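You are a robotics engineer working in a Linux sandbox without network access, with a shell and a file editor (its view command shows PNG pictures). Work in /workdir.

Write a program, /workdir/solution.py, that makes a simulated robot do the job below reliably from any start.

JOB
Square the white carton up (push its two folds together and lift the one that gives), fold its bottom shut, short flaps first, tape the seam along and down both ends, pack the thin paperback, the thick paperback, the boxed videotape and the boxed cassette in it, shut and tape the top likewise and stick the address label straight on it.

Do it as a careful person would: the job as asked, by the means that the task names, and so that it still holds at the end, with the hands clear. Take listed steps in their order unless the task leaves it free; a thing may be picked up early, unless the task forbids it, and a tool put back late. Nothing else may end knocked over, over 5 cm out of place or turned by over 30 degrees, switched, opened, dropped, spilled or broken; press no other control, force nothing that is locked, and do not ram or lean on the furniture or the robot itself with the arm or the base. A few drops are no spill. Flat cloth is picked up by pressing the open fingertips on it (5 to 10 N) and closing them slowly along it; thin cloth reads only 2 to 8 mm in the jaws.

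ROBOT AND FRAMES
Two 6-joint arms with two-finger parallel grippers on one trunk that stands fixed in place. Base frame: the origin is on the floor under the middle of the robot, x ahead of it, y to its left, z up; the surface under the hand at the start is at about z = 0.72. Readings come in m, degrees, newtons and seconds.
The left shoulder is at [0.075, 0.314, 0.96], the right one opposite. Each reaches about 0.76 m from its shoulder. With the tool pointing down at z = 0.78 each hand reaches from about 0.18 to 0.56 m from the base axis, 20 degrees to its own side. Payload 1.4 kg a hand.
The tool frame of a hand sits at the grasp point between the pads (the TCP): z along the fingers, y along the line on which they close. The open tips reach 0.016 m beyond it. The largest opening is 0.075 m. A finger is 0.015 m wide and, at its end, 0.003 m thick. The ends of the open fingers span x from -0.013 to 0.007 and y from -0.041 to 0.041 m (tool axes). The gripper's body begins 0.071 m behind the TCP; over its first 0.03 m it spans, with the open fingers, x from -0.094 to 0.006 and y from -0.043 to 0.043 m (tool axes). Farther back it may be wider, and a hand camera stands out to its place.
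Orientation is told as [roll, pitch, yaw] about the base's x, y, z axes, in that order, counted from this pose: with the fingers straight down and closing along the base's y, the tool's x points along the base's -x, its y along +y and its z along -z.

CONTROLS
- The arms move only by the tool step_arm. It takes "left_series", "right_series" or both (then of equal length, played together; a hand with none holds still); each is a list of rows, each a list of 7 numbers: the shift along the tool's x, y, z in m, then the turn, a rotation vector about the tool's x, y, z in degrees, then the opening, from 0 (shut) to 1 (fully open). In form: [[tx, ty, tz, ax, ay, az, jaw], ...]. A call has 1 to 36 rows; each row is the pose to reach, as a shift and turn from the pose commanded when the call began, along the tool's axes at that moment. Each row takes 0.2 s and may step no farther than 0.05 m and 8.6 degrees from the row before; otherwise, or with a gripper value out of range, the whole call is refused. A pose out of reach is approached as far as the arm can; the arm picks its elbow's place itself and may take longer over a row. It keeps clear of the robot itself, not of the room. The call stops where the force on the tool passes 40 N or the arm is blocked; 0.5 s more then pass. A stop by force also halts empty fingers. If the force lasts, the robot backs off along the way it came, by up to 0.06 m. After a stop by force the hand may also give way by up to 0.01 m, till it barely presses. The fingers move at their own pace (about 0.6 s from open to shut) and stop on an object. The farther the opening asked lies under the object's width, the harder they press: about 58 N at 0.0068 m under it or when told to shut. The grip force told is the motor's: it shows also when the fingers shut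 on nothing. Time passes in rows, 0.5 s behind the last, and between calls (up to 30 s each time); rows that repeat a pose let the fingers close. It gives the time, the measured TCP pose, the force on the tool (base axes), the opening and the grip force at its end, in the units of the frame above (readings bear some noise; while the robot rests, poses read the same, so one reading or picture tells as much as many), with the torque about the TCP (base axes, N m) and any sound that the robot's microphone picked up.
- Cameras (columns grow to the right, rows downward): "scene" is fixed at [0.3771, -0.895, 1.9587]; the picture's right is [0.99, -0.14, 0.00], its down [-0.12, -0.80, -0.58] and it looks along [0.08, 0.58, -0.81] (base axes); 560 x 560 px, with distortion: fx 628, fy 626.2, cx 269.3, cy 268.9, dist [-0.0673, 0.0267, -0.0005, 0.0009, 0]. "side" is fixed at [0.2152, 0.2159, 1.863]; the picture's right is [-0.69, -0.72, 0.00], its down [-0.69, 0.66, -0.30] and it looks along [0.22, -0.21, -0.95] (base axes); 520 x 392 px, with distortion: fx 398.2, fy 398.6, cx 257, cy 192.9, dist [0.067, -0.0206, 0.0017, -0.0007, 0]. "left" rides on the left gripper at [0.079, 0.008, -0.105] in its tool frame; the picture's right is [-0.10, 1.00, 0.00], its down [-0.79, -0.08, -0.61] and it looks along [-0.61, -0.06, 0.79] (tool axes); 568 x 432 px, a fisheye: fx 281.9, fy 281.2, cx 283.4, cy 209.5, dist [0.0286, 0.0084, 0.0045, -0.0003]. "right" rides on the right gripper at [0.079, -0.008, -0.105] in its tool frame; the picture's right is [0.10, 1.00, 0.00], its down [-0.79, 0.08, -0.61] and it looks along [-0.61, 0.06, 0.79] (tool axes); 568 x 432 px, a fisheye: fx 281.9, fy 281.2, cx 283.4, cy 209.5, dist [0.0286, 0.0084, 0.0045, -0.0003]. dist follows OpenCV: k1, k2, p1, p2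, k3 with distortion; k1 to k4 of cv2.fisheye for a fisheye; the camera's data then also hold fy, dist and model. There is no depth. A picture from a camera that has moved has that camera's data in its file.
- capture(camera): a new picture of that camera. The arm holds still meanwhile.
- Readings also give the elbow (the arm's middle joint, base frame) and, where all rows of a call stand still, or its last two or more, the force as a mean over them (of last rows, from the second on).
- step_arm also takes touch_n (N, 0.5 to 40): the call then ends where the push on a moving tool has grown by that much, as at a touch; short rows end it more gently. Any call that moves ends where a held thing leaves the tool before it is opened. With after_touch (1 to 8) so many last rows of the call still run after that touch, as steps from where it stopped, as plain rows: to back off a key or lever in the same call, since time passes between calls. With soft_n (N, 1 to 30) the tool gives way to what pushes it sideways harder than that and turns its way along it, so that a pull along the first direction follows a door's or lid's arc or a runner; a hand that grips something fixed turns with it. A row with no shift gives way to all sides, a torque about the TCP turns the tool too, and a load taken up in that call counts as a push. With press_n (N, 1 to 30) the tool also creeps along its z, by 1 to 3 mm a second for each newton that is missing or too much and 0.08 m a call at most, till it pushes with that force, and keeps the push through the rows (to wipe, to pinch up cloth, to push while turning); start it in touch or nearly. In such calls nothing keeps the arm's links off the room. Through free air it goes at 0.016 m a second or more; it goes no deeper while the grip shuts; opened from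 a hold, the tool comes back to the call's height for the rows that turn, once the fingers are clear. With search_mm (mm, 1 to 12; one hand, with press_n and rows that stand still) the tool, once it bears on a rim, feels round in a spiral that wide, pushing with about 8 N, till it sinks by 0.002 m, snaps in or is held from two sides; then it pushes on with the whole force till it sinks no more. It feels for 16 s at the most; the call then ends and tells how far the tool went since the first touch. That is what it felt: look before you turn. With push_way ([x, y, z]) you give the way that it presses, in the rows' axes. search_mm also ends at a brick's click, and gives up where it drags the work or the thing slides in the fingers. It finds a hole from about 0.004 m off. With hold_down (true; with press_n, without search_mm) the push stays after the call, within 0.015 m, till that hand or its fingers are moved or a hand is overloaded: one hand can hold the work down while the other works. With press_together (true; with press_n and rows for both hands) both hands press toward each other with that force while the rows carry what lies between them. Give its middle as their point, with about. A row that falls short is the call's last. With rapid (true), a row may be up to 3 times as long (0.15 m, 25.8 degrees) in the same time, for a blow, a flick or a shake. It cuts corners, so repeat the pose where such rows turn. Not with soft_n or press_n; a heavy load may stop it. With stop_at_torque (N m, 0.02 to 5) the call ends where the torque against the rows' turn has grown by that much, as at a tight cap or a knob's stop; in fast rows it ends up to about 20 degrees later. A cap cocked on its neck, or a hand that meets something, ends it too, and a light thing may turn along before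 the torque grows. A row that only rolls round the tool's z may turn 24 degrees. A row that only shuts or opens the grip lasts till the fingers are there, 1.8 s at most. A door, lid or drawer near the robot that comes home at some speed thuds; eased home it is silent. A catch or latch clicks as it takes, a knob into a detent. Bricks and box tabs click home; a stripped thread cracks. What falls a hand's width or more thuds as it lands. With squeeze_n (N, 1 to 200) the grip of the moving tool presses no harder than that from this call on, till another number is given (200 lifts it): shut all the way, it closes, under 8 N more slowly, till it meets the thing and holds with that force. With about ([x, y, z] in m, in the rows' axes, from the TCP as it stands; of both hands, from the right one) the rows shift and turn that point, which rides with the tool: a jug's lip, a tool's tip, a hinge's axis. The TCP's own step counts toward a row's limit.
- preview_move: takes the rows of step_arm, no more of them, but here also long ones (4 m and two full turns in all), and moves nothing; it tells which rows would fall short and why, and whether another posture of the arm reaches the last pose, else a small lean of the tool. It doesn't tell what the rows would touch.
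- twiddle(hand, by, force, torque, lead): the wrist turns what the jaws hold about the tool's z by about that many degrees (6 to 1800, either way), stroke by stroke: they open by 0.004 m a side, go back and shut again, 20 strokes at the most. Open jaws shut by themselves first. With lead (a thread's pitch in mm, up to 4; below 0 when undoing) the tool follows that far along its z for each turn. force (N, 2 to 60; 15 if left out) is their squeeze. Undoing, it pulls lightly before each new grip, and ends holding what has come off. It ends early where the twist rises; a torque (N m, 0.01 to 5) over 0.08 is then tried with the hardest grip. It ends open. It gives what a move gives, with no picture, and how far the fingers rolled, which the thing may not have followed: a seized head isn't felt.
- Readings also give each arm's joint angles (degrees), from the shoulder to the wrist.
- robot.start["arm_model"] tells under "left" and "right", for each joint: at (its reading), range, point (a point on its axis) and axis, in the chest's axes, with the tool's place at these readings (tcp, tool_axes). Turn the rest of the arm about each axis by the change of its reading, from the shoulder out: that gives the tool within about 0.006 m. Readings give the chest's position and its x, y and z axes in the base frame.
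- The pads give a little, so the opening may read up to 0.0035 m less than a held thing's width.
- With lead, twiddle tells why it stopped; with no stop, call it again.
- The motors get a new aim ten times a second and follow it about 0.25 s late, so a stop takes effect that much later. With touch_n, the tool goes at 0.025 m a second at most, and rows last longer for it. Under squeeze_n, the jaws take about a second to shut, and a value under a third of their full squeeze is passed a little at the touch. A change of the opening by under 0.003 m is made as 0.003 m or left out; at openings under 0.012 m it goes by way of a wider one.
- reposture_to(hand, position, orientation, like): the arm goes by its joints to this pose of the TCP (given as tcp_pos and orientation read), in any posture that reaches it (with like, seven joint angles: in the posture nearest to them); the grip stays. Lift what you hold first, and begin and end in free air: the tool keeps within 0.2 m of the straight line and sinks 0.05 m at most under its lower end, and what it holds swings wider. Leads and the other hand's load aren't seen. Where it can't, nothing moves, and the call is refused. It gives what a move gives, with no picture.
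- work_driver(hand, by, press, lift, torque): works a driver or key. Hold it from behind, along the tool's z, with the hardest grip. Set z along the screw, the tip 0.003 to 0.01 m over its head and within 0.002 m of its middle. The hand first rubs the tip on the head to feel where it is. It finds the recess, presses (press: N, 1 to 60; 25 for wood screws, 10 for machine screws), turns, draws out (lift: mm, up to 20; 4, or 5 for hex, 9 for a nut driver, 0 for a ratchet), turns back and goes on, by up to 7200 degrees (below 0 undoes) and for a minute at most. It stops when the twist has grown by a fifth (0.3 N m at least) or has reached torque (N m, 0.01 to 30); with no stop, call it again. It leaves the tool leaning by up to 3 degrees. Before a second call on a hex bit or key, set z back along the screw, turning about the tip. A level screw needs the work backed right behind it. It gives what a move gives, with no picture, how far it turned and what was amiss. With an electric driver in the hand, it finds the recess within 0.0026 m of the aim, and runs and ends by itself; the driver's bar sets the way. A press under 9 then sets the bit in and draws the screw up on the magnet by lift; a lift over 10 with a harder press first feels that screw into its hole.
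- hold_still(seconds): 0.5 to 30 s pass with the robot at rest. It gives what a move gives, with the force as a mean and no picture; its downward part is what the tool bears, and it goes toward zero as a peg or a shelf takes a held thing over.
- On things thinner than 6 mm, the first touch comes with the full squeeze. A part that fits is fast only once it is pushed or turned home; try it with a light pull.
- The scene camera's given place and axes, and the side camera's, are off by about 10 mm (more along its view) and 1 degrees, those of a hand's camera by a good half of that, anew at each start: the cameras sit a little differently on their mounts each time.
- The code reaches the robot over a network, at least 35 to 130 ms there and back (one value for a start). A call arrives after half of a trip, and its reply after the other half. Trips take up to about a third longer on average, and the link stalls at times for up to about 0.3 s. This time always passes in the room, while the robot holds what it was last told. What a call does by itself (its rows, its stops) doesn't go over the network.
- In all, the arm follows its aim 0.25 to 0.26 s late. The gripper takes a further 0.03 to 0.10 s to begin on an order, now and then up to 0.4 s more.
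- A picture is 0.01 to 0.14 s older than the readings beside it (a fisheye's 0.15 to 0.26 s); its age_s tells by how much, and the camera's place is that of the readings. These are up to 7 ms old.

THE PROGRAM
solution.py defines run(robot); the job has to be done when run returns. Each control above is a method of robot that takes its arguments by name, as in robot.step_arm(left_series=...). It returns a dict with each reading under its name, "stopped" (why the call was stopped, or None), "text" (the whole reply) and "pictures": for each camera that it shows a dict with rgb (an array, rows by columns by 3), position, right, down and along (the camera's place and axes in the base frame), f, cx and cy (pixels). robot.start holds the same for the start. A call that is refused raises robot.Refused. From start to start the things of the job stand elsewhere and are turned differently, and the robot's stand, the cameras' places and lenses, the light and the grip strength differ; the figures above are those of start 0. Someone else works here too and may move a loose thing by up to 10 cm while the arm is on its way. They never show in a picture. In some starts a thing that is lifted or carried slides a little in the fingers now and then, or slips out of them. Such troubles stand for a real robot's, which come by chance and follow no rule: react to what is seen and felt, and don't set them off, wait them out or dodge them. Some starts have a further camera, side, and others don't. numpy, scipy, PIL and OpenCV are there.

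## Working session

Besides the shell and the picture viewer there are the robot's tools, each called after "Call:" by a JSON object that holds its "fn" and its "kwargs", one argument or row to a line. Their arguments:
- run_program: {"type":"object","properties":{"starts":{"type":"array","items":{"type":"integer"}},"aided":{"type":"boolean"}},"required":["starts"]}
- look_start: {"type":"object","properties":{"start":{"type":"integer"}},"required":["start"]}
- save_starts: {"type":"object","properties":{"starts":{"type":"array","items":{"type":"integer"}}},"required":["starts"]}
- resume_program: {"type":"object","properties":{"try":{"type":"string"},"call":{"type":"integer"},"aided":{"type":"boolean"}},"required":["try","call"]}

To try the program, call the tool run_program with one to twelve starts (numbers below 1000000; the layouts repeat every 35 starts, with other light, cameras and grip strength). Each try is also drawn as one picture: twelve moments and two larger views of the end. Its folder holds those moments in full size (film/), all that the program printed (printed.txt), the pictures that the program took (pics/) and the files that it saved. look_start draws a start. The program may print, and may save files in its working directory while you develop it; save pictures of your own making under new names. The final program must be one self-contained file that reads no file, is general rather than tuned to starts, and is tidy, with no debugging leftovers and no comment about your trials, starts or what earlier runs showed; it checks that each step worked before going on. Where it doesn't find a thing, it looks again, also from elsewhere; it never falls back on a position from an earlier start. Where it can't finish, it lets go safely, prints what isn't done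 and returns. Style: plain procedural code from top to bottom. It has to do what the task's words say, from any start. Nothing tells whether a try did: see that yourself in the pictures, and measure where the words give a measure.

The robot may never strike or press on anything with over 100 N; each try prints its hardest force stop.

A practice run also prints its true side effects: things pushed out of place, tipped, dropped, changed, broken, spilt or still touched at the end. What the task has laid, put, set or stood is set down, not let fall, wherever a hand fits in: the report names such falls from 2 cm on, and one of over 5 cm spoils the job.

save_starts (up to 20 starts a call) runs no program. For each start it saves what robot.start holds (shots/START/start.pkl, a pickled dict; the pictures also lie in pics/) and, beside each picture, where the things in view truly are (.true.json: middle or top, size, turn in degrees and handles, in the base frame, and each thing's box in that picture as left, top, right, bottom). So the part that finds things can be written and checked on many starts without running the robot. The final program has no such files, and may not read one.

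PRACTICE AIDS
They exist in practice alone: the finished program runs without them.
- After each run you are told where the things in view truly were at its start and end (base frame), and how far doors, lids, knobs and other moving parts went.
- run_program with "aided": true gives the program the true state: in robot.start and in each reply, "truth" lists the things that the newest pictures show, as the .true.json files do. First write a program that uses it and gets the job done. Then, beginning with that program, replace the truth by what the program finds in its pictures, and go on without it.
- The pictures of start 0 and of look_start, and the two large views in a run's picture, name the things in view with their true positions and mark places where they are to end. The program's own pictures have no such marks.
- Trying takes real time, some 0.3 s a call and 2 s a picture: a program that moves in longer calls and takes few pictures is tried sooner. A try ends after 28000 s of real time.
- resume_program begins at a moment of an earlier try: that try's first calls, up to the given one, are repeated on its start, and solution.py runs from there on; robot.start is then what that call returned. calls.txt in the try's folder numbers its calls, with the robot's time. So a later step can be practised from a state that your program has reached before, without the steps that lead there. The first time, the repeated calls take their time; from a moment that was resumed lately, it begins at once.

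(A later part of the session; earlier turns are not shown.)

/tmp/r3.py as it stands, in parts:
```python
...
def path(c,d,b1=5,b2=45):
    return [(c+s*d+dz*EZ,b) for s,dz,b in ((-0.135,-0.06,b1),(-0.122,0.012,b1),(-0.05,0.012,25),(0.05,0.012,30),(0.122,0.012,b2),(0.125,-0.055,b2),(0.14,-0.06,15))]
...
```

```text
truly, at the end (base frame, m): white carton middle [0.489, -0.023, 0.785], turned -93.0 degrees; address label middle [0.389, -0.02, 0.85], turned -4.0 degrees; white carton right top flap middle [0.408, -0.092, 0.844], turned to 89.9 degrees (shut 90.0, open 0.0); white carton left top flap middle [0.417, 0.055, 0.844], turned to 89.9 degrees (shut 90.0, open 0.0); white carton back top flap middle [0.374, -0.017, 0.848], turned to 90.2 degrees (shut 90.0, open 0.0); white carton right wall middle [0.406, -0.13, 0.785], turned to 89.7 degrees (shut 90.0, open 0.0); white carton left wall middle [0.419, 0.093, 0.785], turned to 89.7 degrees (shut 90.0, open 0.0); white carton front top flap middle [0.451, -0.021, 0.848], turned to 90.1 degrees (shut 90.0, open 0.0); white carton back wall middle [0.336, -0.014, 0.785], turned to 90.3 degrees (shut 90.0, open 0.0); blue tape gun middle [0.455, -0.389, 0.757], turned 1.0 degrees; order rack middle [0.549, 0.27, 0.735], turned 116.0 degrees; taping board middle [0.455, -0.463, 0.724], turned -91.0 degrees; label feeder middle [0.414, -0.53, 0.765], turned -91.0 degrees
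truly, parts that move: white carton right bottom flap turns from 90 (shut) to 0 (open) degrees: -0 at the start, -0 to 121.9 on the way, 89.7 at the end; white carton back bottom flap turns from 90 (shut) to 0 (open) degrees: 0 at the start, -32.9 to 90.3 on the way, 89.9 at the end; white carton back wall turns from 90 (shut) to 0 (open) degrees: 178 at the start, 45 to 178 on the way, 90.3 at the end; white carton front bottom flap turns from 90 (shut) to 0 (open) degrees: 0 at the start, -1.5 to 90.3 on the way, 90.1 at the end; white carton left bottom flap turns from 90 (shut) to 0 (open) degrees: 0 at the start, 0 to 107.1 on the way, 89.7 at the end; white carton left wall turns from 90 (shut) to 0 (open) degrees: 2 at the start, 2 to 135.1 on the way, 89.7 at the end; white carton left top flap turns from 90 (shut) to 0 (open) degrees: 0 at the start, 0 to 94.1 on the way, 89.9 at the end; white carton front top flap turns from 90 (shut) to 0 (open) degrees: 0 at the start, -14.9 to 90.3 on the way, 90.1 at the end
The carton is packed, taped and labelled.

start 269: the program ran to its end; ended at 1143 s after 724 calls; force stops 0; side effects: none; picture: runs/141_start269/film.png
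truly, at the start (base frame, m): thin paperback middle [0.615, 0.389, 0.782], turned 113.0 degrees; white carton inside top [0.46, 0.143, 0.798], turned -71.0 degrees; thick paperback middle [0.593, 0.44, 0.783], turned 113.0 degrees; boxed videotape middle [0.57, 0.495, 0.78], turned 113.0 degrees; boxed cassette middle [0.549, 0.543, 0.763], turned 113.0 degrees; address label middle [0.455, -0.408, 0.803], turned -88.0 degrees; white carton back bottom flap middle [0.466, -0.013, 0.731], turned to 0.0 degrees (shut 90.0, open 0.0); white carton front bottom flap middle [0.418, 0.129, 0.722], turned to 0.0 degrees (shut 90.0, open 0.0); white carton left bottom flap middle [0.411, 0.164, 0.728], turned to 0.0 degrees (shut 90.0, open 0.0); white carton back wall middle [0.562, 0.019, 0.731], turned to 178.0 degrees (shut 90.0, open 0.0); white carton left wall middle [0.503, 0.195, 0.728], turned to 2.0 degrees (shut 90.0, open 0.0); white carton right wall middle [0.573, -0.014, 0.724], turned to 2.0 degrees (shut 90.0, open 0.0); blue tape gun middle [0.514, -0.264, 0.757], turned 4.0 degrees
truly, at the end (base frame, m): white carton middle [0.514, -0.033, 0.785], turned -92.0 degrees; address label middle [0.422, -0.029, 0.85], turned -3.0 degrees; white carton right top flap middle [0.434, -0.104, 0.844], turned to 89.8 degrees (shut 90.0, open 0.0); white carton back top flap middle [0.398, -0.029, 0.848], turned to 90.1 degrees (shut 90.0, open 0.0); white carton left top flap middle [0.44, 0.043, 0.844], turned to 89.8 degrees (shut 90.0, open 0.0); white carton right wall middle [0.433, -0.142, 0.785], turned to 89.9 degrees (shut 90.0, open 0.0); white carton left wall middle [0.441, 0.081, 0.785], turned to 89.9 degrees (shut 90.0, open 0.0); white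 carton back wall middle [0.36, -0.028, 0.785], turned to 90.1 degrees (shut 90.0, open 0.0); white carton front top flap middle [0.476, -0.032, 0.848], turned to 90.1 degrees (shut 90.0, open 0.0); blue tape gun middle [0.512, -0.264, 0.757], turned 3.0 degrees; label feeder middle [0.481, -0.407, 0.765], turned -88.0 degrees; taping board middle [0.518, -0.338, 0.724], turned -88.0 degrees
truly, parts that move: white carton back bottom flap turns from 90 (shut) to 0 (open) degrees: 0 at the start, -19.7 to 90.3 on the way, 90 at the end; white carton front bottom flap turns from 90 (shut) to 0 (open) degrees: 0 at the start, -5.4 to 90.3 on the way, 90 at the end; white carton left bottom flap turns from 90 (shut) to 0 (open) degrees: 0 at the start, -0.8 to 104.9 on the way, 89.7 at the end; white carton back wall turns from 90 (shut) to 0 (open) degrees: 178 at the start, 45 to 178 on the way, 90.1 at the end; white carton left wall turns from 90 (shut) to 0 (open) degrees: 2 at the start, 2 to 135 on the way, 89.9 at the end; white carton right wall turns from 90 (shut) to 0 (open) degrees: 2 at the start, 2 to 135 on the way, 89.9 at the end; white carton right bottom flap turns from 90 (shut) to 0 (open) degrees: -0 at the start, -0 to 120.6 on the way, 89.7 at the end; white carton left top flap turns from 90 (shut) to 0 (open) degrees: 0 at the start, 0 to 94.1 on the way, 89.8 at the end
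The carton is packed, taped and labelled.

start 236: the program ran to its end; ended at 1140 s after 713 calls; force stops 1, the hardest at 45 N; side effects: none; picture: runs/141_start236/film.png
truly, at the start (base frame, m): white carton middle [0.455, 0.063, 0.722], turned -75.0 degrees; thin paperback middle [0.329, 0.349, 0.782], turned -15.0 degrees; white carton inside top [0.4, 0.049, 0.798], turned -75.0 degrees; thick paperback middle [0.383, 0.335, 0.783], turned -15.0 degrees; boxed videotape middle [0.44, 0.319, 0.78], turned -15.0 degrees; boxed cassette middle [0.491, 0.305, 0.763], turned -15.0 degrees; address label middle [0.394, -0.455, 0.803], turned -89.0 degrees; white carton back bottom flap middle [0.396, -0.108, 0.731], turned to 0.0 degrees (shut 90.0, open 0.0); white carton front bottom flap middle [0.357, 0.037, 0.722], turned to 0.0 degrees (shut 90.0, open 0.0); white carton left bottom flap middle [0.352, 0.072, 0.728], turned to 0.0 degrees (shut 90.0, open 0.0); white carton back wall middle [0.494, -0.081, 0.731], turned to 178.0 degrees (shut 90.0, open 0.0); white carton left wall middle [0.446, 0.097, 0.728], turned to 2.0 degrees (shut 90.0, open 0.0); order rack middle [0.41, 0.327, 0.735], turned -15.0 degrees; blue tape gun middle [0.455, -0.312, 0.757], turned 3.0 degrees; white carton back top flap middle [0.592, -0.055, 0.731], turned to 0.0 degrees (shut 90.0, open 0.0); white carton front top flap middle [0.553, 0.09, 0.722], turned to 0.0 degrees (shut 90.0, open 0.0)
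truly, at the end (base frame, m): white carton middle [0.478, -0.024, 0.785], turned -94.0 degrees; address label middle [0.383, -0.023, 0.85], turned -5.0 degrees; white carton right top flap middle [0.396, -0.092, 0.844], turned to 89.8 degrees (shut 90.0, open 0.0); white carton left top flap middle [0.407, 0.055, 0.844], turned to 89.8 degrees (shut 90.0, open 0.0); white carton right wall middle [0.393, -0.13, 0.785], turned to 89.9 degrees (shut 90.0, open 0.0); white carton back top flap middle [0.363, -0.015, 0.848], turned to 90.1 degrees (shut 90.0, open 0.0); white carton left wall middle [0.41, 0.093, 0.785], turned to 89.9 degrees (shut 90.0, open 0.0); white carton front top flap middle [0.44, -0.021, 0.848], turned to 90.1 degrees (shut 90.0, open 0.0); white carton back wall middle [0.325, -0.012, 0.785], turned to 90.1 degrees (shut 90.0, open 0.0); order rack middle [0.41, 0.327, 0.735], turned -15.0 degrees; blue tape gun middle [0.452, -0.313, 0.757], turned 3.0 degrees; label feeder middle [0.42, -0.455, 0.765], turned -89.0 degrees; taping board middle [0.458, -0.386, 0.724], turned -89.0 degrees
truly, parts that move: white carton back bottom flap turns from 90 (shut) to 0 (open) degrees: 0 at the start, -11.8 to 90.3 on the way, 90 at the end; white carton front bottom flap turns from 90 (shut) to 0 (open) degrees: 0 at the start, -1.5 to 90.3 on the way, 90 at the end; white carton left bottom flap turns from 90 (shut) to 0 (open) degrees: 0 at the start, -0.1 to 106.4 on the way, 89.7 at the end; white carton back wall turns from 90 (shut) to 0 (open) degrees: 178 at the start, 45 to 178 on the way, 90.1 at the end; white carton left wall turns from 90 (shut) to 0 (open) degrees: 2 at the start, 2 to 135 on the way, 89.9 at the end; white carton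 back top flap turns from 90 (shut) to 0 (open) degrees: 0 at the start, -0.4 to 90.3 on the way, 90.1 at the end; white carton front top flap turns from 90 (shut) to 0 (open) degrees: 0 at the start, -9.4 to 90.3 on the way, 90.1 at the end; white carton right bottom flap turns from 90 (shut) to 0 (open) degrees: -0 at the start, -0 to 121.4 on the way, 89.7 at the end
The carton is packed, taped and labelled.
```

```bash
cd /workdir && ls runs/141_start225 runs/141_start225/film; ls runs/141_start225/pics | grep png | wc -l; ls runs/141_start225/pics | grep png | tail -12; head -5 runs/141_start224/calls.txt; cat runs/141_start224/printed.txt; python3 -c "
from PIL import Image
print(Image.open('runs/141_start224/film.png').size)"
```

```text
runs/141_start225:
calls.txt
film
film.png
pics
printed.txt
solution.py

runs/141_start225/film:
00_0s.png
01_315s.png
02_527s.png
03_758s.png
04_886s.png
05_973s.png
06_1037s.png
07_1127s.png
08_1232s.png
09_1280s.png
10_1293s.png
11_1348s.png
360
785_scene.png
786_side.png
795_scene.png
796_side.png
797_right.png
799_scene.png
800_side.png
801_left.png
819_scene.png
820_side.png
821_left.png
822_right.png
1 0.1 s capture
2 0.2 s capture
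3 4.6 s step_arm
4 4.6 s capture
5 4.7 s capture
Stopped: a flap is not gripped. Not done: fold the short top flaps, fold the long top flaps, tape the top, put the tape gun back, stick the label on.
(1280, 1000)
```

View /workdir/runs/141_start224/film.png

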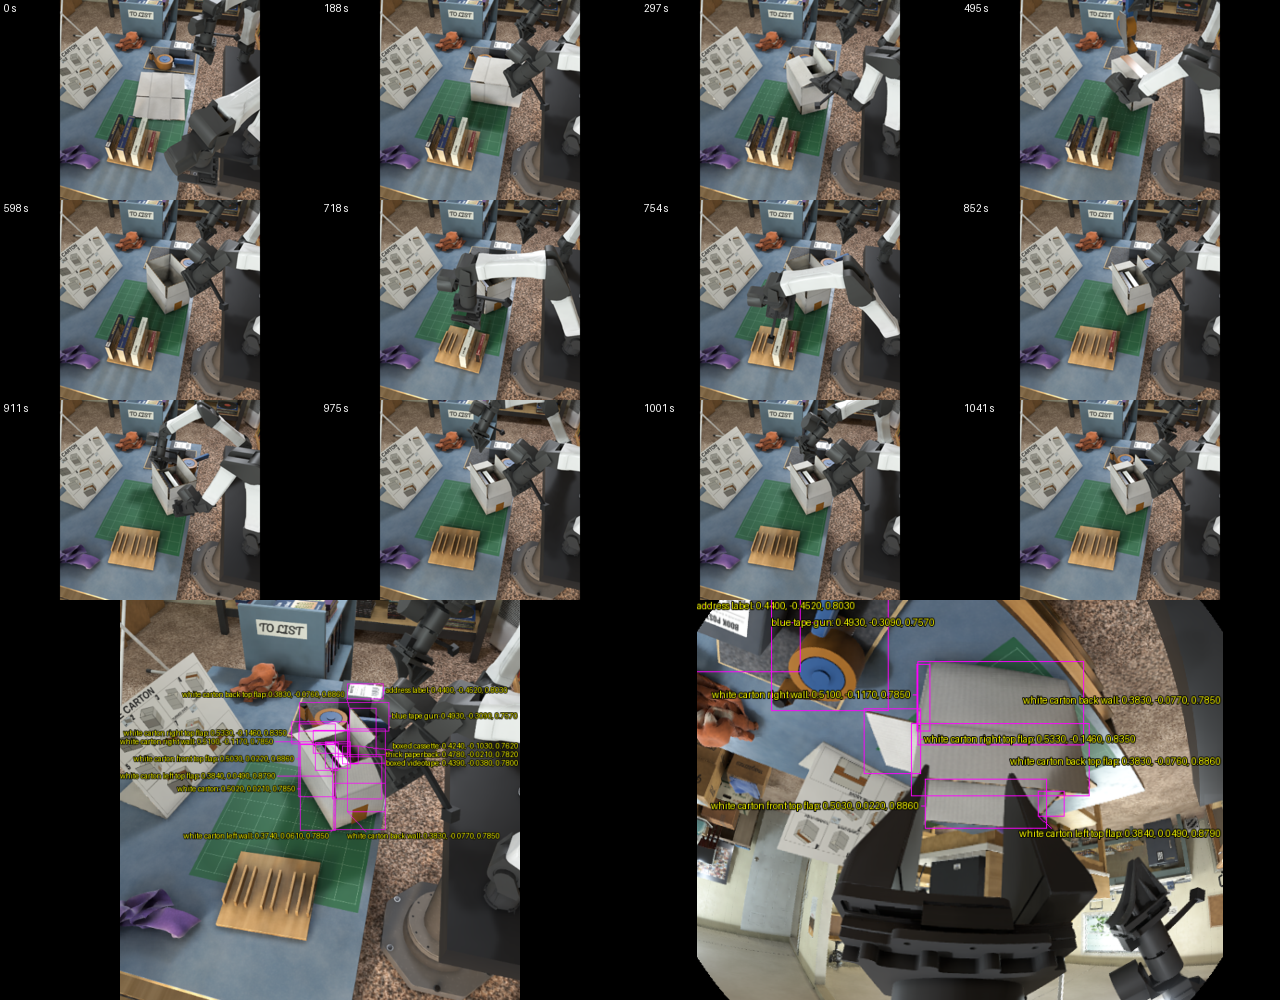

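```bash
cd /workdir && cat > ends.py <<'EOF'
import sys, glob, os, json
from PIL import Image, ImageDraw
run = sys.argv[1]; part = int(sys.argv[2]) if len(sys.argv) > 2 else 0
ds = sorted(glob.glob(f"runs/{run}_start*"))[part*6:part*6+6]
W = Image.new("RGB", (1500, 1000))
for i, d in enumerate(ds):
    im = Image.open(sorted(glob.glob(d + "/film/*.png"))[-1]).convert("RGB")
    im.thumbnail((500, 500)); ImageDraw.Draw(im).text((4, 4), d.split("start")[1], fill="yellow")
    W.paste(im, (i % 3 * 500, i // 3 * 500))
W.save(sys.argv[3] if len(sys.argv) > 3 else "v/a.png")
EOF
cat > seq.py <<'EOF'
import sys, glob, os
from PIL import Image, ImageDraw
d, cam, lo, hi = sys.argv[1], sys.argv[2], int(sys.argv[3]), int(sys.argv[4])
out = sys.argv[5] if len(sys.argv) > 5 else "v/a.png"
fs = [f for f in sorted(glob.glob(f"runs/{d}/pics/*.png"), key=lambda f: int(os.path.basename(f).split("_")[0]))
      if lo <= int(os.path.basename(f).split("_")[0]) <= hi and any(f.endswith(c + ".png") for c in cam.split(","))]
print(len(fs), [os.path.basename(f)[:-4] for f in fs])
n = min(len(fs), 20); fs = [fs[round(i * (len(fs) - 1) / max(n - 1, 1))] for i in range(n)]
cols = 3 if n <= 6 else 4 if n <= 12 else 5; s = 1500 // cols
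W = Image.new("RGB", (1500, s * -(-n // cols)))
for i, f in enumerate(fs):
    im = Image.open(f).convert("RGB"); im.thumbnail((s, s)); ImageDraw.Draw(im).text((4, 4), os.path.basename(f), fill="yellow")
    W.paste(im, (i % cols * s, i // cols * s))
W.save(out)
EOF
cp ends.py seq.py old/; python3 ends.py 141 0 v/e0.png; python3 ends.py 141 1 v/e1.png; python3 -c "
from PIL import Image
import glob
print(Image.open(sorted(glob.glob('runs/141_start225/film/*.png'))[-1]).size)"; awk '$2>850 && $2<1045' runs/141_start224/calls.txt | awk '{printf "%s:%s:%s ", $1,$2,substr($4,1,4)}'
```

```text
(640, 400)
545:851.9:step 546:851.9:capt 547:852.0:capt 548:852.1:capt 549:852.1:capt 550:858.2:step 551:858.3:capt 552:858.4:capt 553:858.4:capt 554:859.9:step 555:861.7:step 556:862.6:step 557:864.0:step 558:864.0:capt 559:866.5:step 560:866.5:capt 561:873.0:step 562:873.1:capt 563:873.1:capt 564:873.2:capt 565:875.0:capt 566:876.8:step 567:878.3:step 568:879.9:step 569:881.3:step 570:882.6:step 571:883.8:step 572:886.2:step 573:887.1:step 574:888.7:step 575:891.9:step 576:894.7:step 577:895.5:step 578:895.6:capt 579:895.6:capt 580:895.7:capt 581:895.8:capt 582:904.5:step 583:911.3:step 584:911.4:capt 585:911.5:capt 586:914.4:step 587:917.1:step 588:918.6:step 589:924.1:step 590:929.5:step 591:929.6:capt 592:929.6:capt 593:929.7:capt 594:929.8:capt 595:934.4:step 596:934.5:capt 597:934.5:capt 598:934.6:capt 599:937.8:step 600:940.7:step 601:945.3:step 602:946.8:step 603:948.4:step 604:949.2:step 605:951.6:step 606:951.7:capt 607:951.8:capt 608:951.8:capt 609:951.9:capt 610:957.5:step 611:957.6:capt 612:957.7:capt 613:957.7:capt 614:960.9:step 615:963.2:step 616:965.6:step 617:965.7:capt 618:965.7:capt 619:965.8:capt 620:965.9:capt 621:970.1:step 622:972.4:step 623:974.8:step 624:974.9:capt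 625:974.9:capt 626:975.0:capt 627:975.1:capt 628:979.6:step 629:982.0:step 630:984.0:step 631:984.0:capt 632:984.1:capt 633:984.2:capt 634:984.2:capt 635:988.0:step 636:990.4:step 637:992.4:step 638:992.5:capt 639:992.5:capt 640:992.6:capt 641:992.7:capt 642:996.9:step 643:999.1:step 644:1001.0:step 645:1001.1:capt 646:1001.1:capt 647:1001.2:capt 648:1001.3:capt 649:1005.9:step 650:1008.0:step 651:1011.0:step 652:1011.0:capt 653:1011.1:capt 654:1011.1:capt 655:1011.2:capt 656:1013.8:step 657:1016.0:step 658:1016.8:step 659:1018.9:step 660:1023.1:step 661:1023.2:capt 662:1023.3:capt 663:1023.3:capt 664:1025.9:step 665:1027.2:step 666:1029.0:step 667:1032.2:step 668:1033.9:step 669:1036.5:step 670:1037.7:step 671:1040.5:step 
```

View /workdir/v/e0.png

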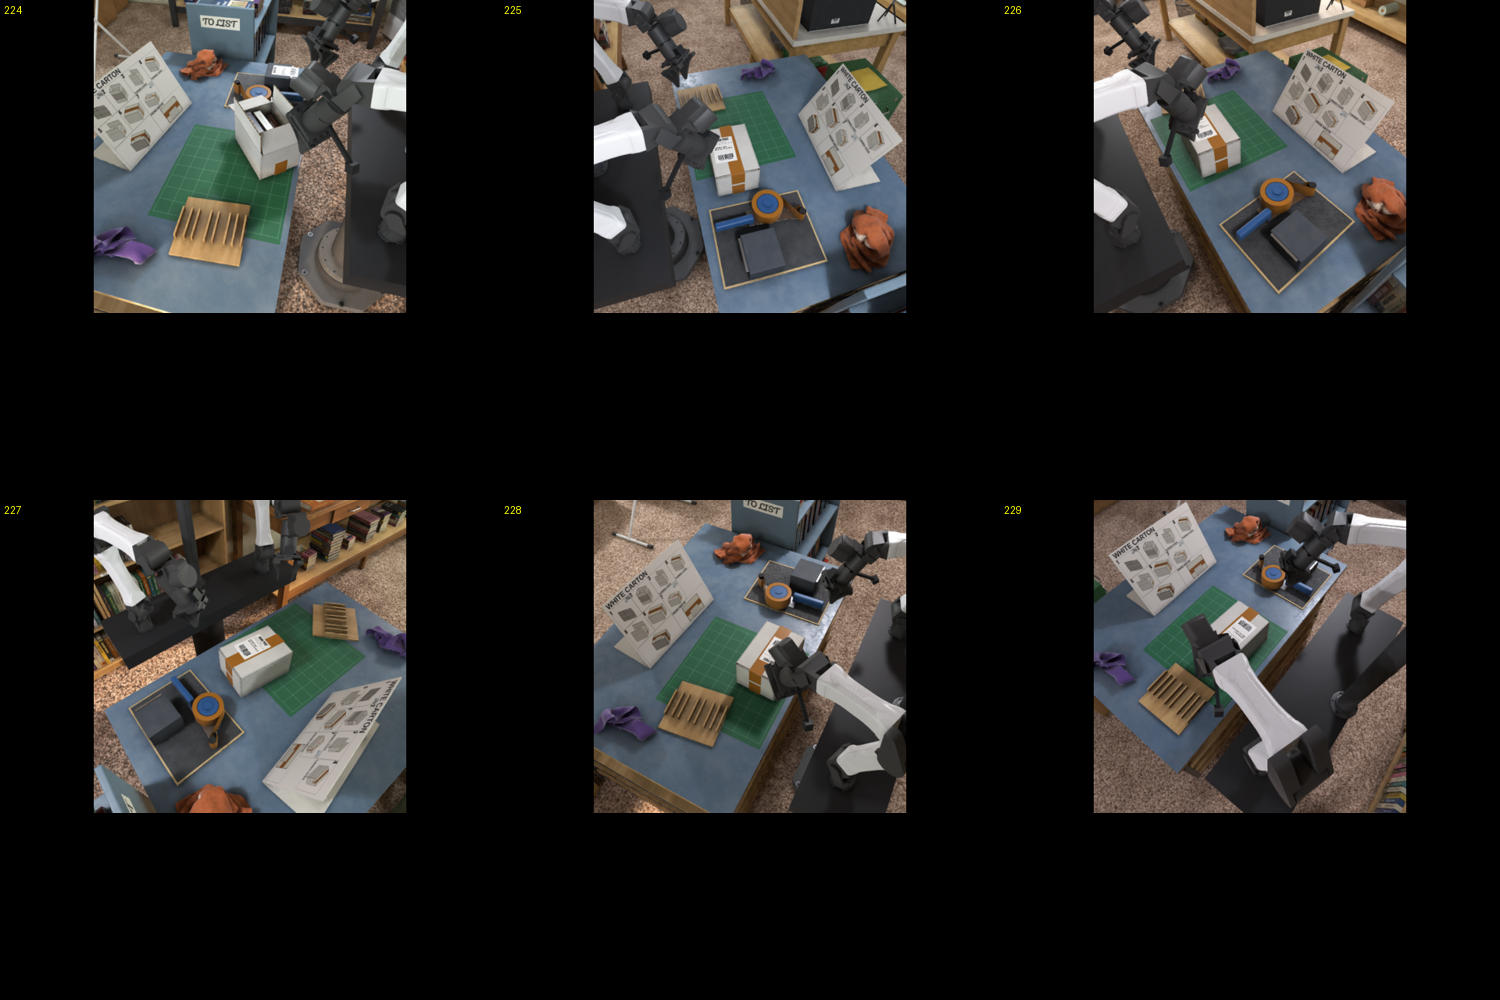

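View /workdir/v/e1.png

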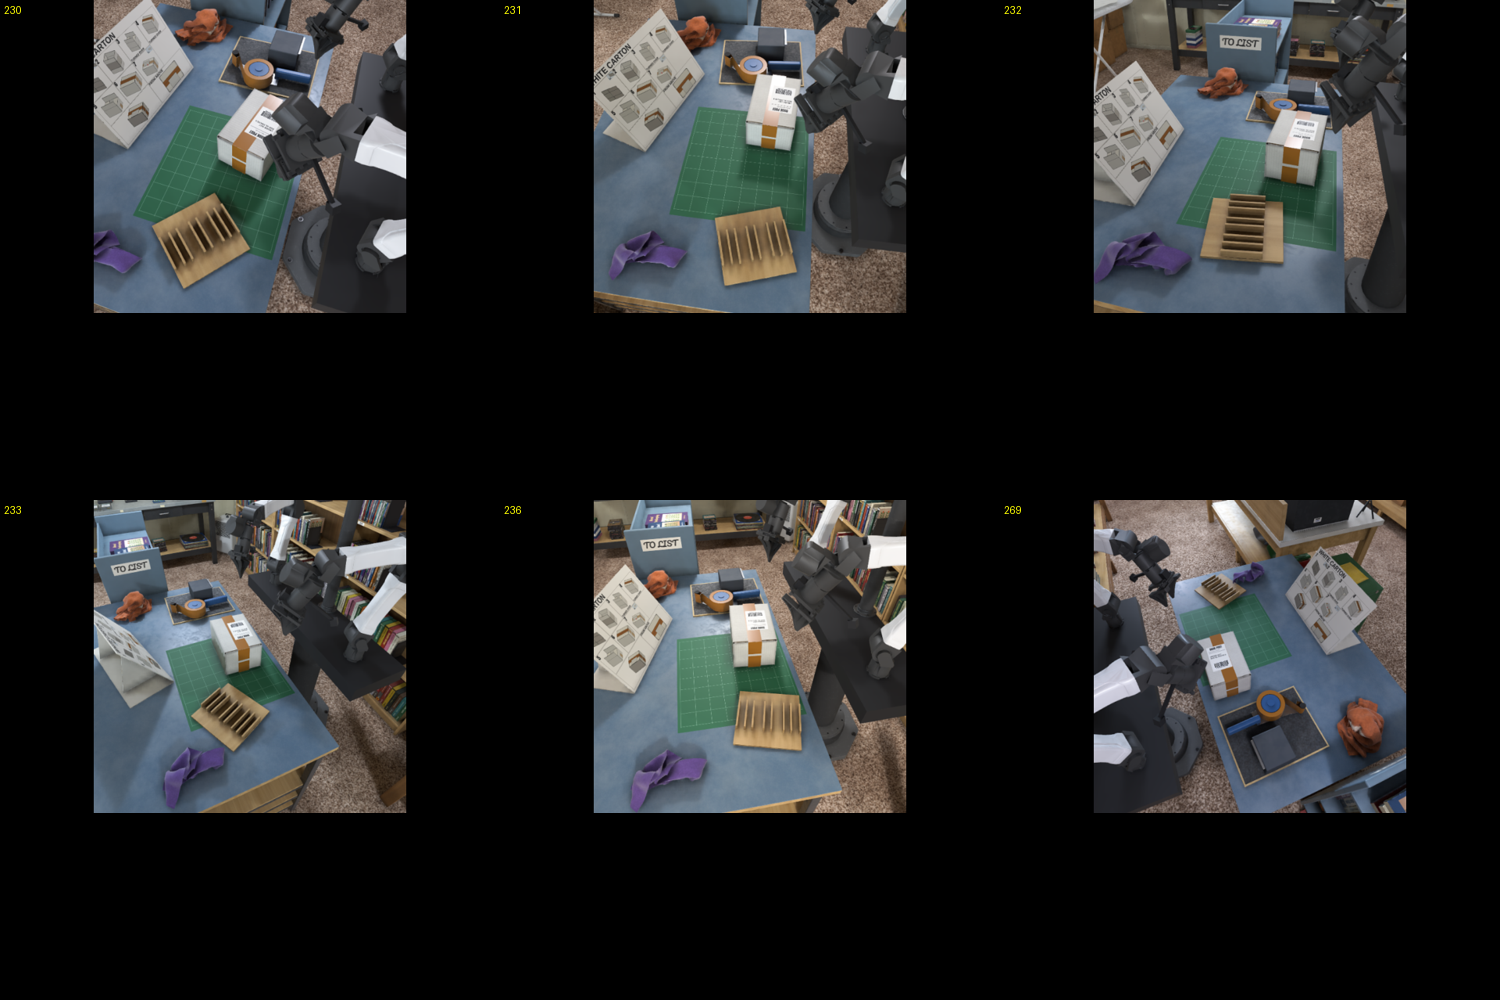

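```bash
cd /workdir && ls runs/141_start224/pics | grep png | sort -n | tail -75 | tr '\n' ' '; echo; cat src/fold.py
```

```text
525_left.png 533_scene.png 534_side.png 535_right.png 536_left.png 544_scene.png 545_side.png 546_right.png 547_left.png 560_scene.png 561_side.png 562_left.png 563_right.png 566_scene.png 567_side.png 573_scene.png 574_side.png 575_left.png 576_right.png 578_scene.png 579_side.png 580_left.png 585_left.png 587_left.png 589_scene.png 590_side.png 591_right.png 592_left.png 605_scene.png 606_side.png 607_left.png 608_right.png 611_scene.png 612_side.png 618_scene.png 619_side.png 620_left.png 621_right.png 623_scene.png 624_side.png 625_left.png 633_scene.png 634_side.png 635_left.png 636_right.png 638_scene.png 639_side.png 640_left.png 644_scene.png 645_side.png 646_left.png 647_right.png 651_scene.png 652_side.png 653_left.png 654_right.png 658_scene.png 659_side.png 660_left.png 661_right.png 665_scene.png 666_side.png 667_left.png 668_right.png 672_scene.png 673_side.png 674_left.png 675_right.png 679_scene.png 680_side.png 681_left.png 682_right.png 688_scene.png 689_side.png 690_right.png 


# ---------------------------------------------------------------- folding an end shut

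def rim_at(d=0.0, m=0.0, z=0.0):
    """A point told from the middle of the carton's upper rim, along and across the seam."""
    c = S["carton"]
    return c["at"] + c["R"] @ vec(d, m, HIGH / 2 + z)


def on_flap(k, angle, up_by, off=0.0, clear=0.0):
    hinge, along, up, out = flap(S["carton"], k, angle)
    return hinge + up_by * up + (off if k in (0, 3) else -off) * along + (CARD + clear) * out


def pinch(k, angle, lean, off, up_by, jaw):
    """The way point at which the fingers straddle a flap, leaning in its plane toward the robot."""
    _, along, up, out = flap(S["carton"], k, angle)
    along = along if k in (0, 3) else -along
    return on_flap(k, angle, up_by, off, -CARD / 2), axes(-cosd(lean) * up - sind(lean) * along, x=cosd(lean) * along - sind(lean) * up), jaw


def tilted(yaw, along, across):
    """Tool axes that lean along and across the seam."""
    R = S["carton"]["R"]
    return axes(-R @ vec(math.tan(math.radians(along)), math.tan(math.radians(across)), 1), x=R @ rot(EZ, yaw) @ EX)


def short_pinch(k, angle, up_by=0.068, jaw=0.0):
    return pinch(k, angle, 32, -0.002, up_by, jaw)


def take_flap(h, k, ways, squeeze, needed=True):
    """Pinches a flap and tells its angle; ways gives the way points before it and round it for that angle."""
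    for guess in (0, 35, 50, 15, -30, 50):
        before, there = ways(S["carton"]["flaps"][0, k])
        go(**{h: [before, there]}, step=0.02, rest=1)
        settle(times=k % 2, **{h: there})
        go(**{h: (None, None, 0)}, rest=2, squeeze_n=squeeze)
        log("   flap", k, S[h]["width"])
        if 0.001 < S[h]["width"] < 0.012:
            return S["carton"]["flaps"][0, k]
        go(**{h: [there] * 3 + [before]})
        S["carton"]["flaps"][0, k] = guess
        watch(*HANDS)
    if needed:
        raise Trouble("a flap is not gripped")
    return 50


def crease_short(k):
    """The right hand bends a short flap in till it stays aslant, and keeps hold of it; one that lies in already may be missed."""
    def ways(angle):
        return short_pinch(k, angle, 0.125, 0.6), short_pinch(k, angle, jaw=0.6)
    angle = S["carton"]["flaps"][0, k]
    approach(right=ways(angle)[0])
    angle = take_flap("right", k, ways, 40, angle < 30)
    go(right=[short_pinch(k, a) for a in (10, 20, 30, 40) if a > angle] + [short_pinch(k, 50)], rest=10)
    go(right=[short_pinch(k, a) for a in (37, 24)], rest=1)
    S["carton"]["flaps"][0, k] = 24


def crease_near_flap():
    bring(WORK)
    crease_short(0)
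    go(right=[short_pinch(0, 24, jaw=0.3), short_pinch(0, 24, jaw=0.6), short_pinch(0, 24, 0.125, 0.6)])


def fold_short_flaps(depth):
    """Ends with the right hand's open fingertips holding both short flaps down by this depth."""
    crease_short(2)
    watch("left"); check("creased 2")

    def push(angle, force, clear=0.0):
        way = finger(on_flap(0, angle, np.interp(angle, (30, 60, 100), (0.06, 0.056, 0.048)), 0, clear),
                     tilted(0, np.interp(angle, (30, 95), (42, 55)), 0), 0)
        return leaning("left", way, -force * flap(S["carton"], 0, angle)[3])

    def bear(force):
        return leaning("left", finger(on_flap(0, 106, 0.044), tilted(0, 74, 0), 0), -force * EZ, rim_at(0.105))
    travel("left", push(20, 0, 0.025))
    go(left=[push(*step) for step in ((25, 0), (40, 2), (55, 3.5), (70, 4.5), (85, 5.5), (100, 6))] + [bear(6), moved(bear(13), -0.004 * EZ)], step=0.012)
    watch(flaps=(100, 0, 24, 0)); check("bear", ["left"])

    def press(angle, lean, force, off=0.0, jaw=0.6):
        R, out = short_pinch(2, lean)[1], flap(S["carton"], 2, angle)[3]
        return leaning("right", finger(on_flap(2, angle, 0.056, off, 0.0023), R, jaw, np.sign(R[:, 1] @ flap(S["carton"], 2, lean)[3])), -force * out)
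    go(right=[press(26, 24, 0, 0, jaw) for jaw in (0.2, 0.4, 0.6)] + [press(*step) for step in (
        (40, 24, 2), (55, 20, 3.5), (70, 14, 5, 0.005), (85, 7, 5, 0.01), (100, 0, 5, 0.012), (120, 0, 5, 0.012))], step=0.012, rest=15)
    watch(flaps=(100, 0, 110, 0)); check("pressed", ["right"])
    go(right=[plug(-0.006, 0.6, -0.035), plug(-0.006, 0.8, -0.018), plug(-0.006, 1, -0.003), plug(-0.006, 1, -0.002, 0.025)], step=0.008)
    watch(); check("slid", ["right"])
    for _ in range(4):
        lack = (rim_at(-0.001) - finger_now("right")) @ S["carton"]["R"][:, 0]
        if abs(lack) > 0.03:
            S["carton"]["flaps"][0] = 50, 0, 35, 0
            raise Again("the fingertips don't lie on both short flaps")
        if abs(lack) > 0.002:
            go(right=(S["right"]["aim"][0] + np.clip(0.7 * lack, -0.004, 0.004) * S["carton"]["R"][:, 0],), step=0.003)
    go(right=moved(S["right"]["aim"] + (1,), (0.006 - depth) * EZ))
    go(left=[moved(bear(0), 0.02 * EZ), finger(rim_at(0.1, 0, 0.04), tilted(0, 55, 0), 0), finger(rim_at(0.16, 0, 0.05), tilted(0, 55, 0), 0)])
    watch(); check("plugged", ["right"])


def plug(z, jaw=1.0, d=0.0, m=0.018):
    return finger(rim_at(d, m, z), tilted(90, 0, 22), jaw)


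def crease_long(k, plugged=False):
    """Bends a long flap over the short ones till it stays aslant; a right hand that holds these down draws out meanwhile."""
    lean = next((lean for lean in (76, 73, 70) if solve("left", *pinch(k, 78, lean, 0.104, 0.058, 0)[:2])[1] > 0), 67)

    def way(angle, jaw=0.0):
        return pinch(k, angle, lean, 0.104, 0.058, jaw)

    def before(angle, jaw):
        """The way point off the flap's end, raised till the hand's camera is clear of the robot's stand."""
        ways = [pinch(k, angle, lean, 0.173, up_by, jaw) for up_by in (0.058, 0.068, 0.078, 0.088)]
        return max(ways, key=lambda w: min(gap(arm_balls("left", *w), S["room"]["trunk"]), 0.015))

    def bend(*angles):
        """Bends the flap on. Where it meets a short flap, it wedges the fingers apart, and is let go."""
        reply = go(left=[way(a) for a in angles], rest=1)
        log("   bent", angles[-1], S["left"]["width"], S["left"]["force"])
        if reply["stopped"] or S["left"]["width"] > 0.0038:
            go(left=[way(15), way(0), way(0, 0.5), way(0, 0.5), before(0, 0.5)])
            S["carton"]["flaps"][0, [0, 2, k]] = 50, 50, 0
            raise Again("a short flap has sprung up")
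    if not plugged:
        approach(left=before(S["carton"]["flaps"][0, k], 0.5))
    angle = take_flap("left", k, lambda a: (before(a, 0.5), way(a, 0.5)), 200)
    if plugged:
        try:
            bend(10, 20)
            bend(30, 40, 54)
        finally:
            go(right=[plug(0), plug(0.03, 0.5, 0, 0.024), plug(0.1, 0, 0, 0.048)])
        aside("right")
        angle = 54
    bend(*[a for a in (10, 20, 30, 40, 54, 62, 70) if a > angle], 78)
    log("   lean", lean); snap(); check("78", ["left"])
    note(S["robot"].hold_still(seconds=15))
    go(left=[way(a) for a in (66, 55, 44)] + [way(44, 0.4)] * 2 + [before(44, 0.4)])
    S["carton"]["flaps"][0, [0, 2, k]] = 88, 88, 40
    put_carton(S["carton"])


def fold_three_flaps(depth):
    bring(WORK, 0.03, 7); check("creased 0")
    fold_short_flaps(depth)
    crease_long(3, True)


def crease_last_flap():
    if "parking" not in S:
        S["parking"] = parking()
    bring(TAPING, 0.04, 10, room_to_tape)
    S["carton"]["flaps"][0, 1] = 0
    crease_long(1)


def crease_long_flaps():
    """Creases the long flaps till both lean in so far that one open hand spans the gap."""
    for least in (34, 33, 31, 29):
        bring(TAPING, 0.04, 10, room_to_tape); check("creased")
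        k = min((1, 3), key=lambda k: S["carton"]["flaps"][0, k])
        if S["carton"]["flaps"][0, k] > least:
            return
        crease_long(k)
    raise Trouble("a long flap doesn't stay bent")


def hold_shut():
    crease_long_flaps()
    approach(left=on_both(44, 0 * EZ, 0.055, 0.15))
    go(left=on_both(44, 0 * EZ, 0.055))
    reach_to("left", on_both(44, 0 * EZ, 0.02), 1)
    go(left=[on_both(angle, -force * EZ) for angle, force in ((44, 0), (55, 4), (66, 9), (78, 14), (90, 18))], step=0.012)
    watch("right", flaps=(90, 88, 90, 88)); check("held", ["left"])
    _, across, height = (finger_now("left") - rim_at()) @ S["carton"]["R"]
    if abs(across) > 0.006 or height > 0.012:
        go(left=[on_both(44, 0 * EZ), on_both(44, 0 * EZ, 0.055)])
        S["carton"]["flaps"][0, 1::2] = 40
        raise Again("the long flaps are not both held down")


def on_both(angle, force, above=0.0, d=0.05):
    """The left hand with a fingertip on each long flap."""
    jaw = min(1.0, (0.0768 - 0.053 * sind(angle)) / 0.04)
    return leaning("left", finger(rim_at(d, 0, 0.053 * cosd(angle) + 0.003 + above), tilted(0, 60, 0), jaw), force)
```

```bash
cd /workdir && python3 seq.py 141_start224 scene,left,right 589 647 v/s1.png
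```

```text
20 ['589_scene', '591_right', '592_left', '605_scene', '607_left', '608_right', '611_scene', '618_scene', '620_left', '621_right', '623_scene', '625_left', '633_scene', '635_left', '636_right', '638_scene', '640_left', '644_scene', '646_left', '647_right']
```

View /workdir/v/s1.png

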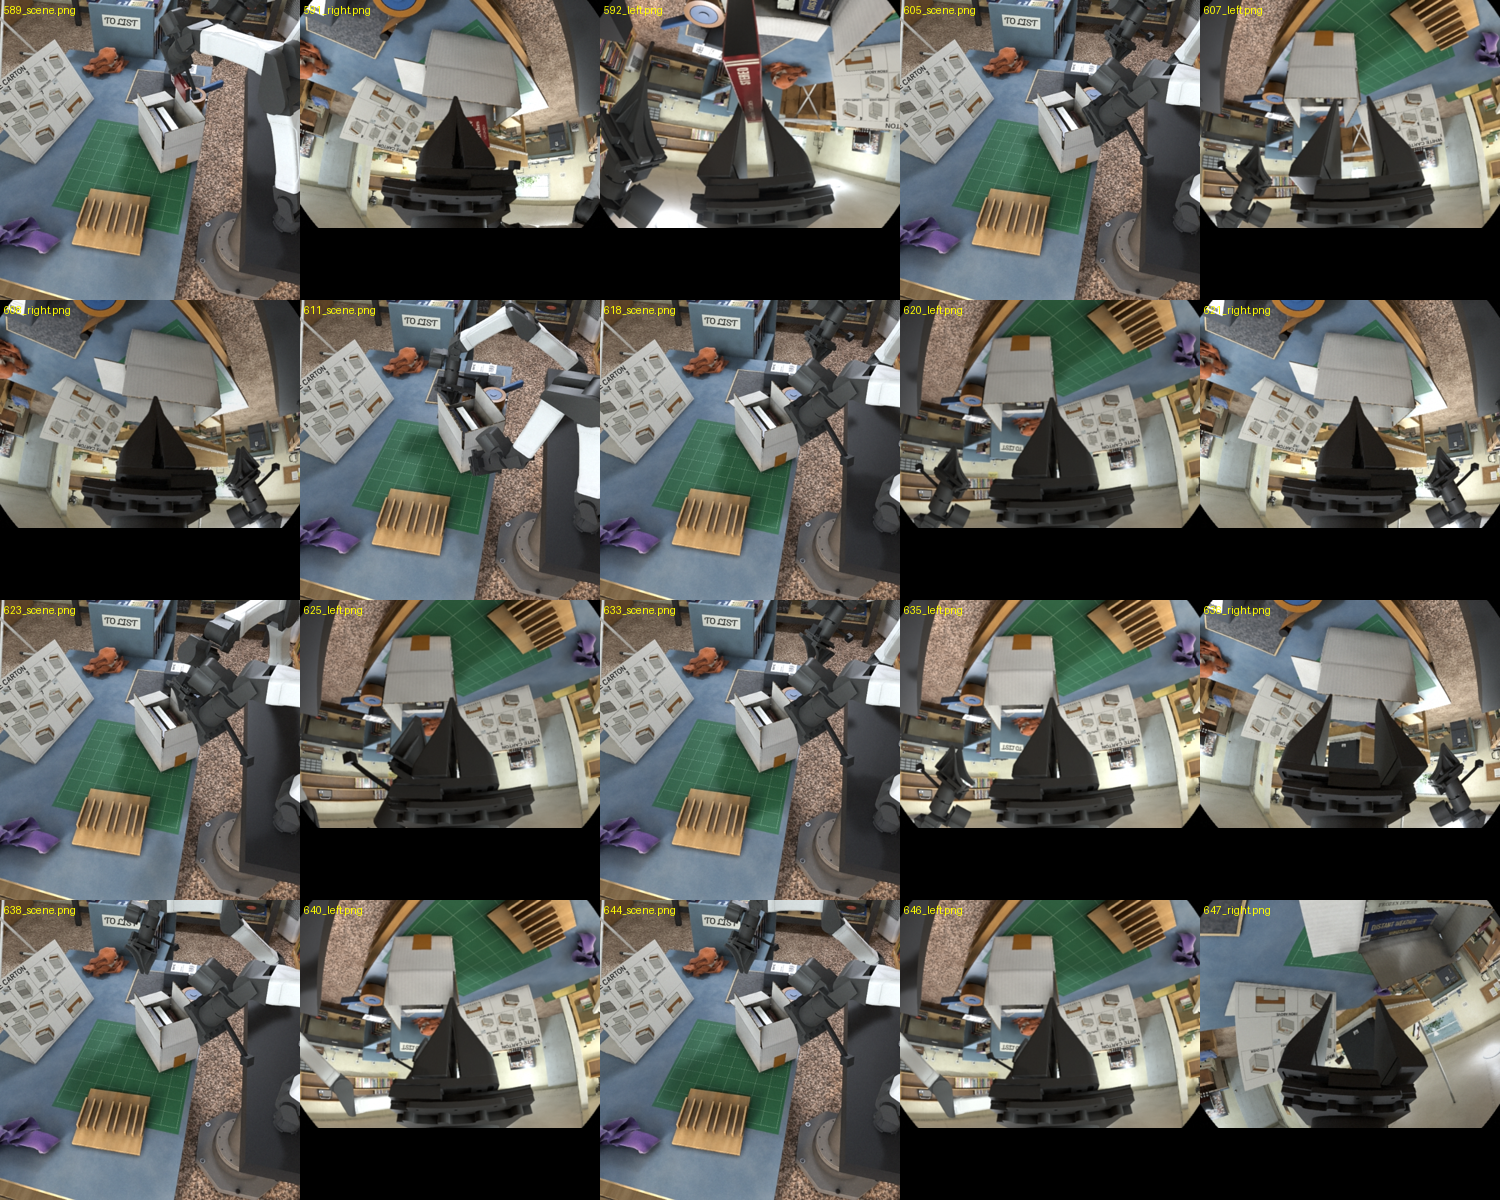

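```bash
cd /workdir && python3 seq.py 141_start224 right 380 592 v/s1.png; python3 seq.py 141_start224 scene 380 592 v/s2.png; cat src/turn.py; sed -n '/^def run/,$p' solution.py
```

```text
12 ['391_right', '418_right', '437_right', '454_right', '469_right', '509_right', '524_right', '535_right', '546_right', '563_right', '576_right', '591_right']
23 ['388_scene', '394_scene', '397_scene', '411_scene', '415_scene', '420_scene', '435_scene', '451_scene', '456_scene', '467_scene', '483_scene', '486_scene', '502_scene', '506_scene', '511_scene', '522_scene', '533_scene', '544_scene', '560_scene', '566_scene', '573_scene', '578_scene', '589_scene']


# ---------------------------------------------------------------- turning the carton between both hands

def end_grip(h, x, c, clear=0.0, force=0.0):
    """A hand's shut fingertips at the middle of an end wall; x tells how it is toed in, pitched and rolled."""
    side = (1, -1)[h == "right"]
    d, m, u = c["R"].T
    R = axes(-side * sind(x[0]) * d - cosd(x[0]) * (cosd(x[1]) * u + sind(x[1]) * m), x=d) @ rot(EZ, x[2] - 90)
    return leaning(h, finger(c["at"] + side * (LONG / 2 + CARD + 0.002 + clear) * d - 0.008 * u, R, 0), -side * force * d)


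def tipped(c, goal, tip, s, lift=0.0):
    """The standing carton, part of its way to (x, y, azimuth), where it is tipped toward the robot by an angle."""
    R = rot(EZ, (goal[2] - heading(c["R"][:, 0])) * min(1, 1.6 * s)) @ rot(c["R"][:, 0], tip * s) @ c["R"]
    at = c["at"] + (goal - c["at"]) * s * (2 - s)
    at[2] = TABLE + lift - R[2] @ vec(0, -WIDE / 2 - CARD, TABLE - c["at"][2])
    return carton(at, R, c["shear"], c["flaps"])


def best_carry(c, goal, tip, pitch, lift, room):
    """A place near the goal for the carton, and the two hands' grips on the way there."""
    wish, things = vec(*goal, 36, pitch, 0, 36, pitch, 0), obstacles("table", "carton")

    def merit(x):
        path = [tipped(c, x[:3], tip, s, lift) for s in (0.3, 0.6, 1)]
        least = min(0.02, min(gap(carton_balls(now), things) for now in path), x[0] - 0.1 - S["edge"], (min(x[3], x[6]) - 22) / 250)
        least = min(least, *[room(dict(path[-1], R=rot(EZ, miss) @ path[-1]["R"])) for miss in (-3, 1)])
        for h, grip in zip(HANDS, (x[3:6], x[6:])):
            ways = [end_grip(h, grip, now) for now in path] + [end_grip(h, grip, now, 0.02) for now in (c, path[-1])]
            least = min(least, ease(h, ways, "carton"))
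        return least - np.abs(x - wish) @ (0.06, 0.06, 2e-4, 1e-4, 5e-5, 3e-4, 1e-4, 5e-5, 3e-4)
    x, best = search(merit, [wish], (0.012, 0.015, 4, 4, 6, 4, 4, 6, 4), 120)
    log("   carry", np.round(x, 3), best, room(tipped(c, x[:3], tip, 1)))
    return x[:3], dict(left=x[3:6], right=x[6:])


def carry(goal, tip, pitch, lift, room=lambda c: 1.0):
    """Takes the standing carton between both hands, turns it, tips it by an angle and sets it down."""
    c = S["carton"]
    goal, grips = best_carry(c, goal, tip, pitch, lift, room)
    end = tipped(c, goal, tip, 1)

    def both(*steps):
        return {h: [end_grip(h, grips[h], *step) for step in steps] for h in HANDS}
    approach(**{h: ways[0] for h, ways in both((c, 0.025)).items()})
    go(**both((c, 0.004), (c,), (c, 0, 7)), step=0.007, rest=1)
    check("squeezed", HANDS)
    go(**both(*[(tipped(c, goal, tip, s, lift), 0, 7) for s in np.linspace(0, 1, 9)], (tipped(c, goal, tip, 1, -0.003), 0, 7)), step=0.015, turn=5)
    go(**both((end,), (end, 0.02)), step=0.012)
    put_carton(carton(end["at"], end["R"] * vec(-1, 1, -1), 90, c["flaps"][::-1]) if tip else end)
    locate(*[c][:tip])
    check("carried")


def bring(wish, near=0.025, turn=4, room=lambda c: 1.0):
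    """Finds the standing carton, and carries it to a place unless it is near there and leaves the arms room."""
    locate()
    for k in range(4):
        goal = work_spot(S["carton"], wish)
        log("   bring", k, room(S["carton"]))
        if not apart(S["carton"], goal, near + 0.01 * k, turn + 3 * k) and room(S["carton"]) > 0.012 - 0.004 * k:
            return
        carry((*goal["at"][:2], heading(goal["R"][:, 0])), 0, 40, 0.003, room)
    raise Again("the carton doesn't get to where the hands can work on it")


def lay_down():
    bring(WORK, 0.04, 10)
    carry((0.45, 0, 90), 90, 76, 0.014)
    if S["carton"]["R"][2, 2] > 0.5:
        raise Again("the carton is not turned over")
def run(robot):
    begin(robot)
    for k, (name, step) in enumerate(STEPS):
        try:
            attempt(step)
        except (Trouble, robot.Refused) as why:
            print(f"Stopped: {why}. Not done: {', '.join(name for name, _ in STEPS[k:])}.")
            return give_up()
    print("The carton is packed, taped and labelled.")
```

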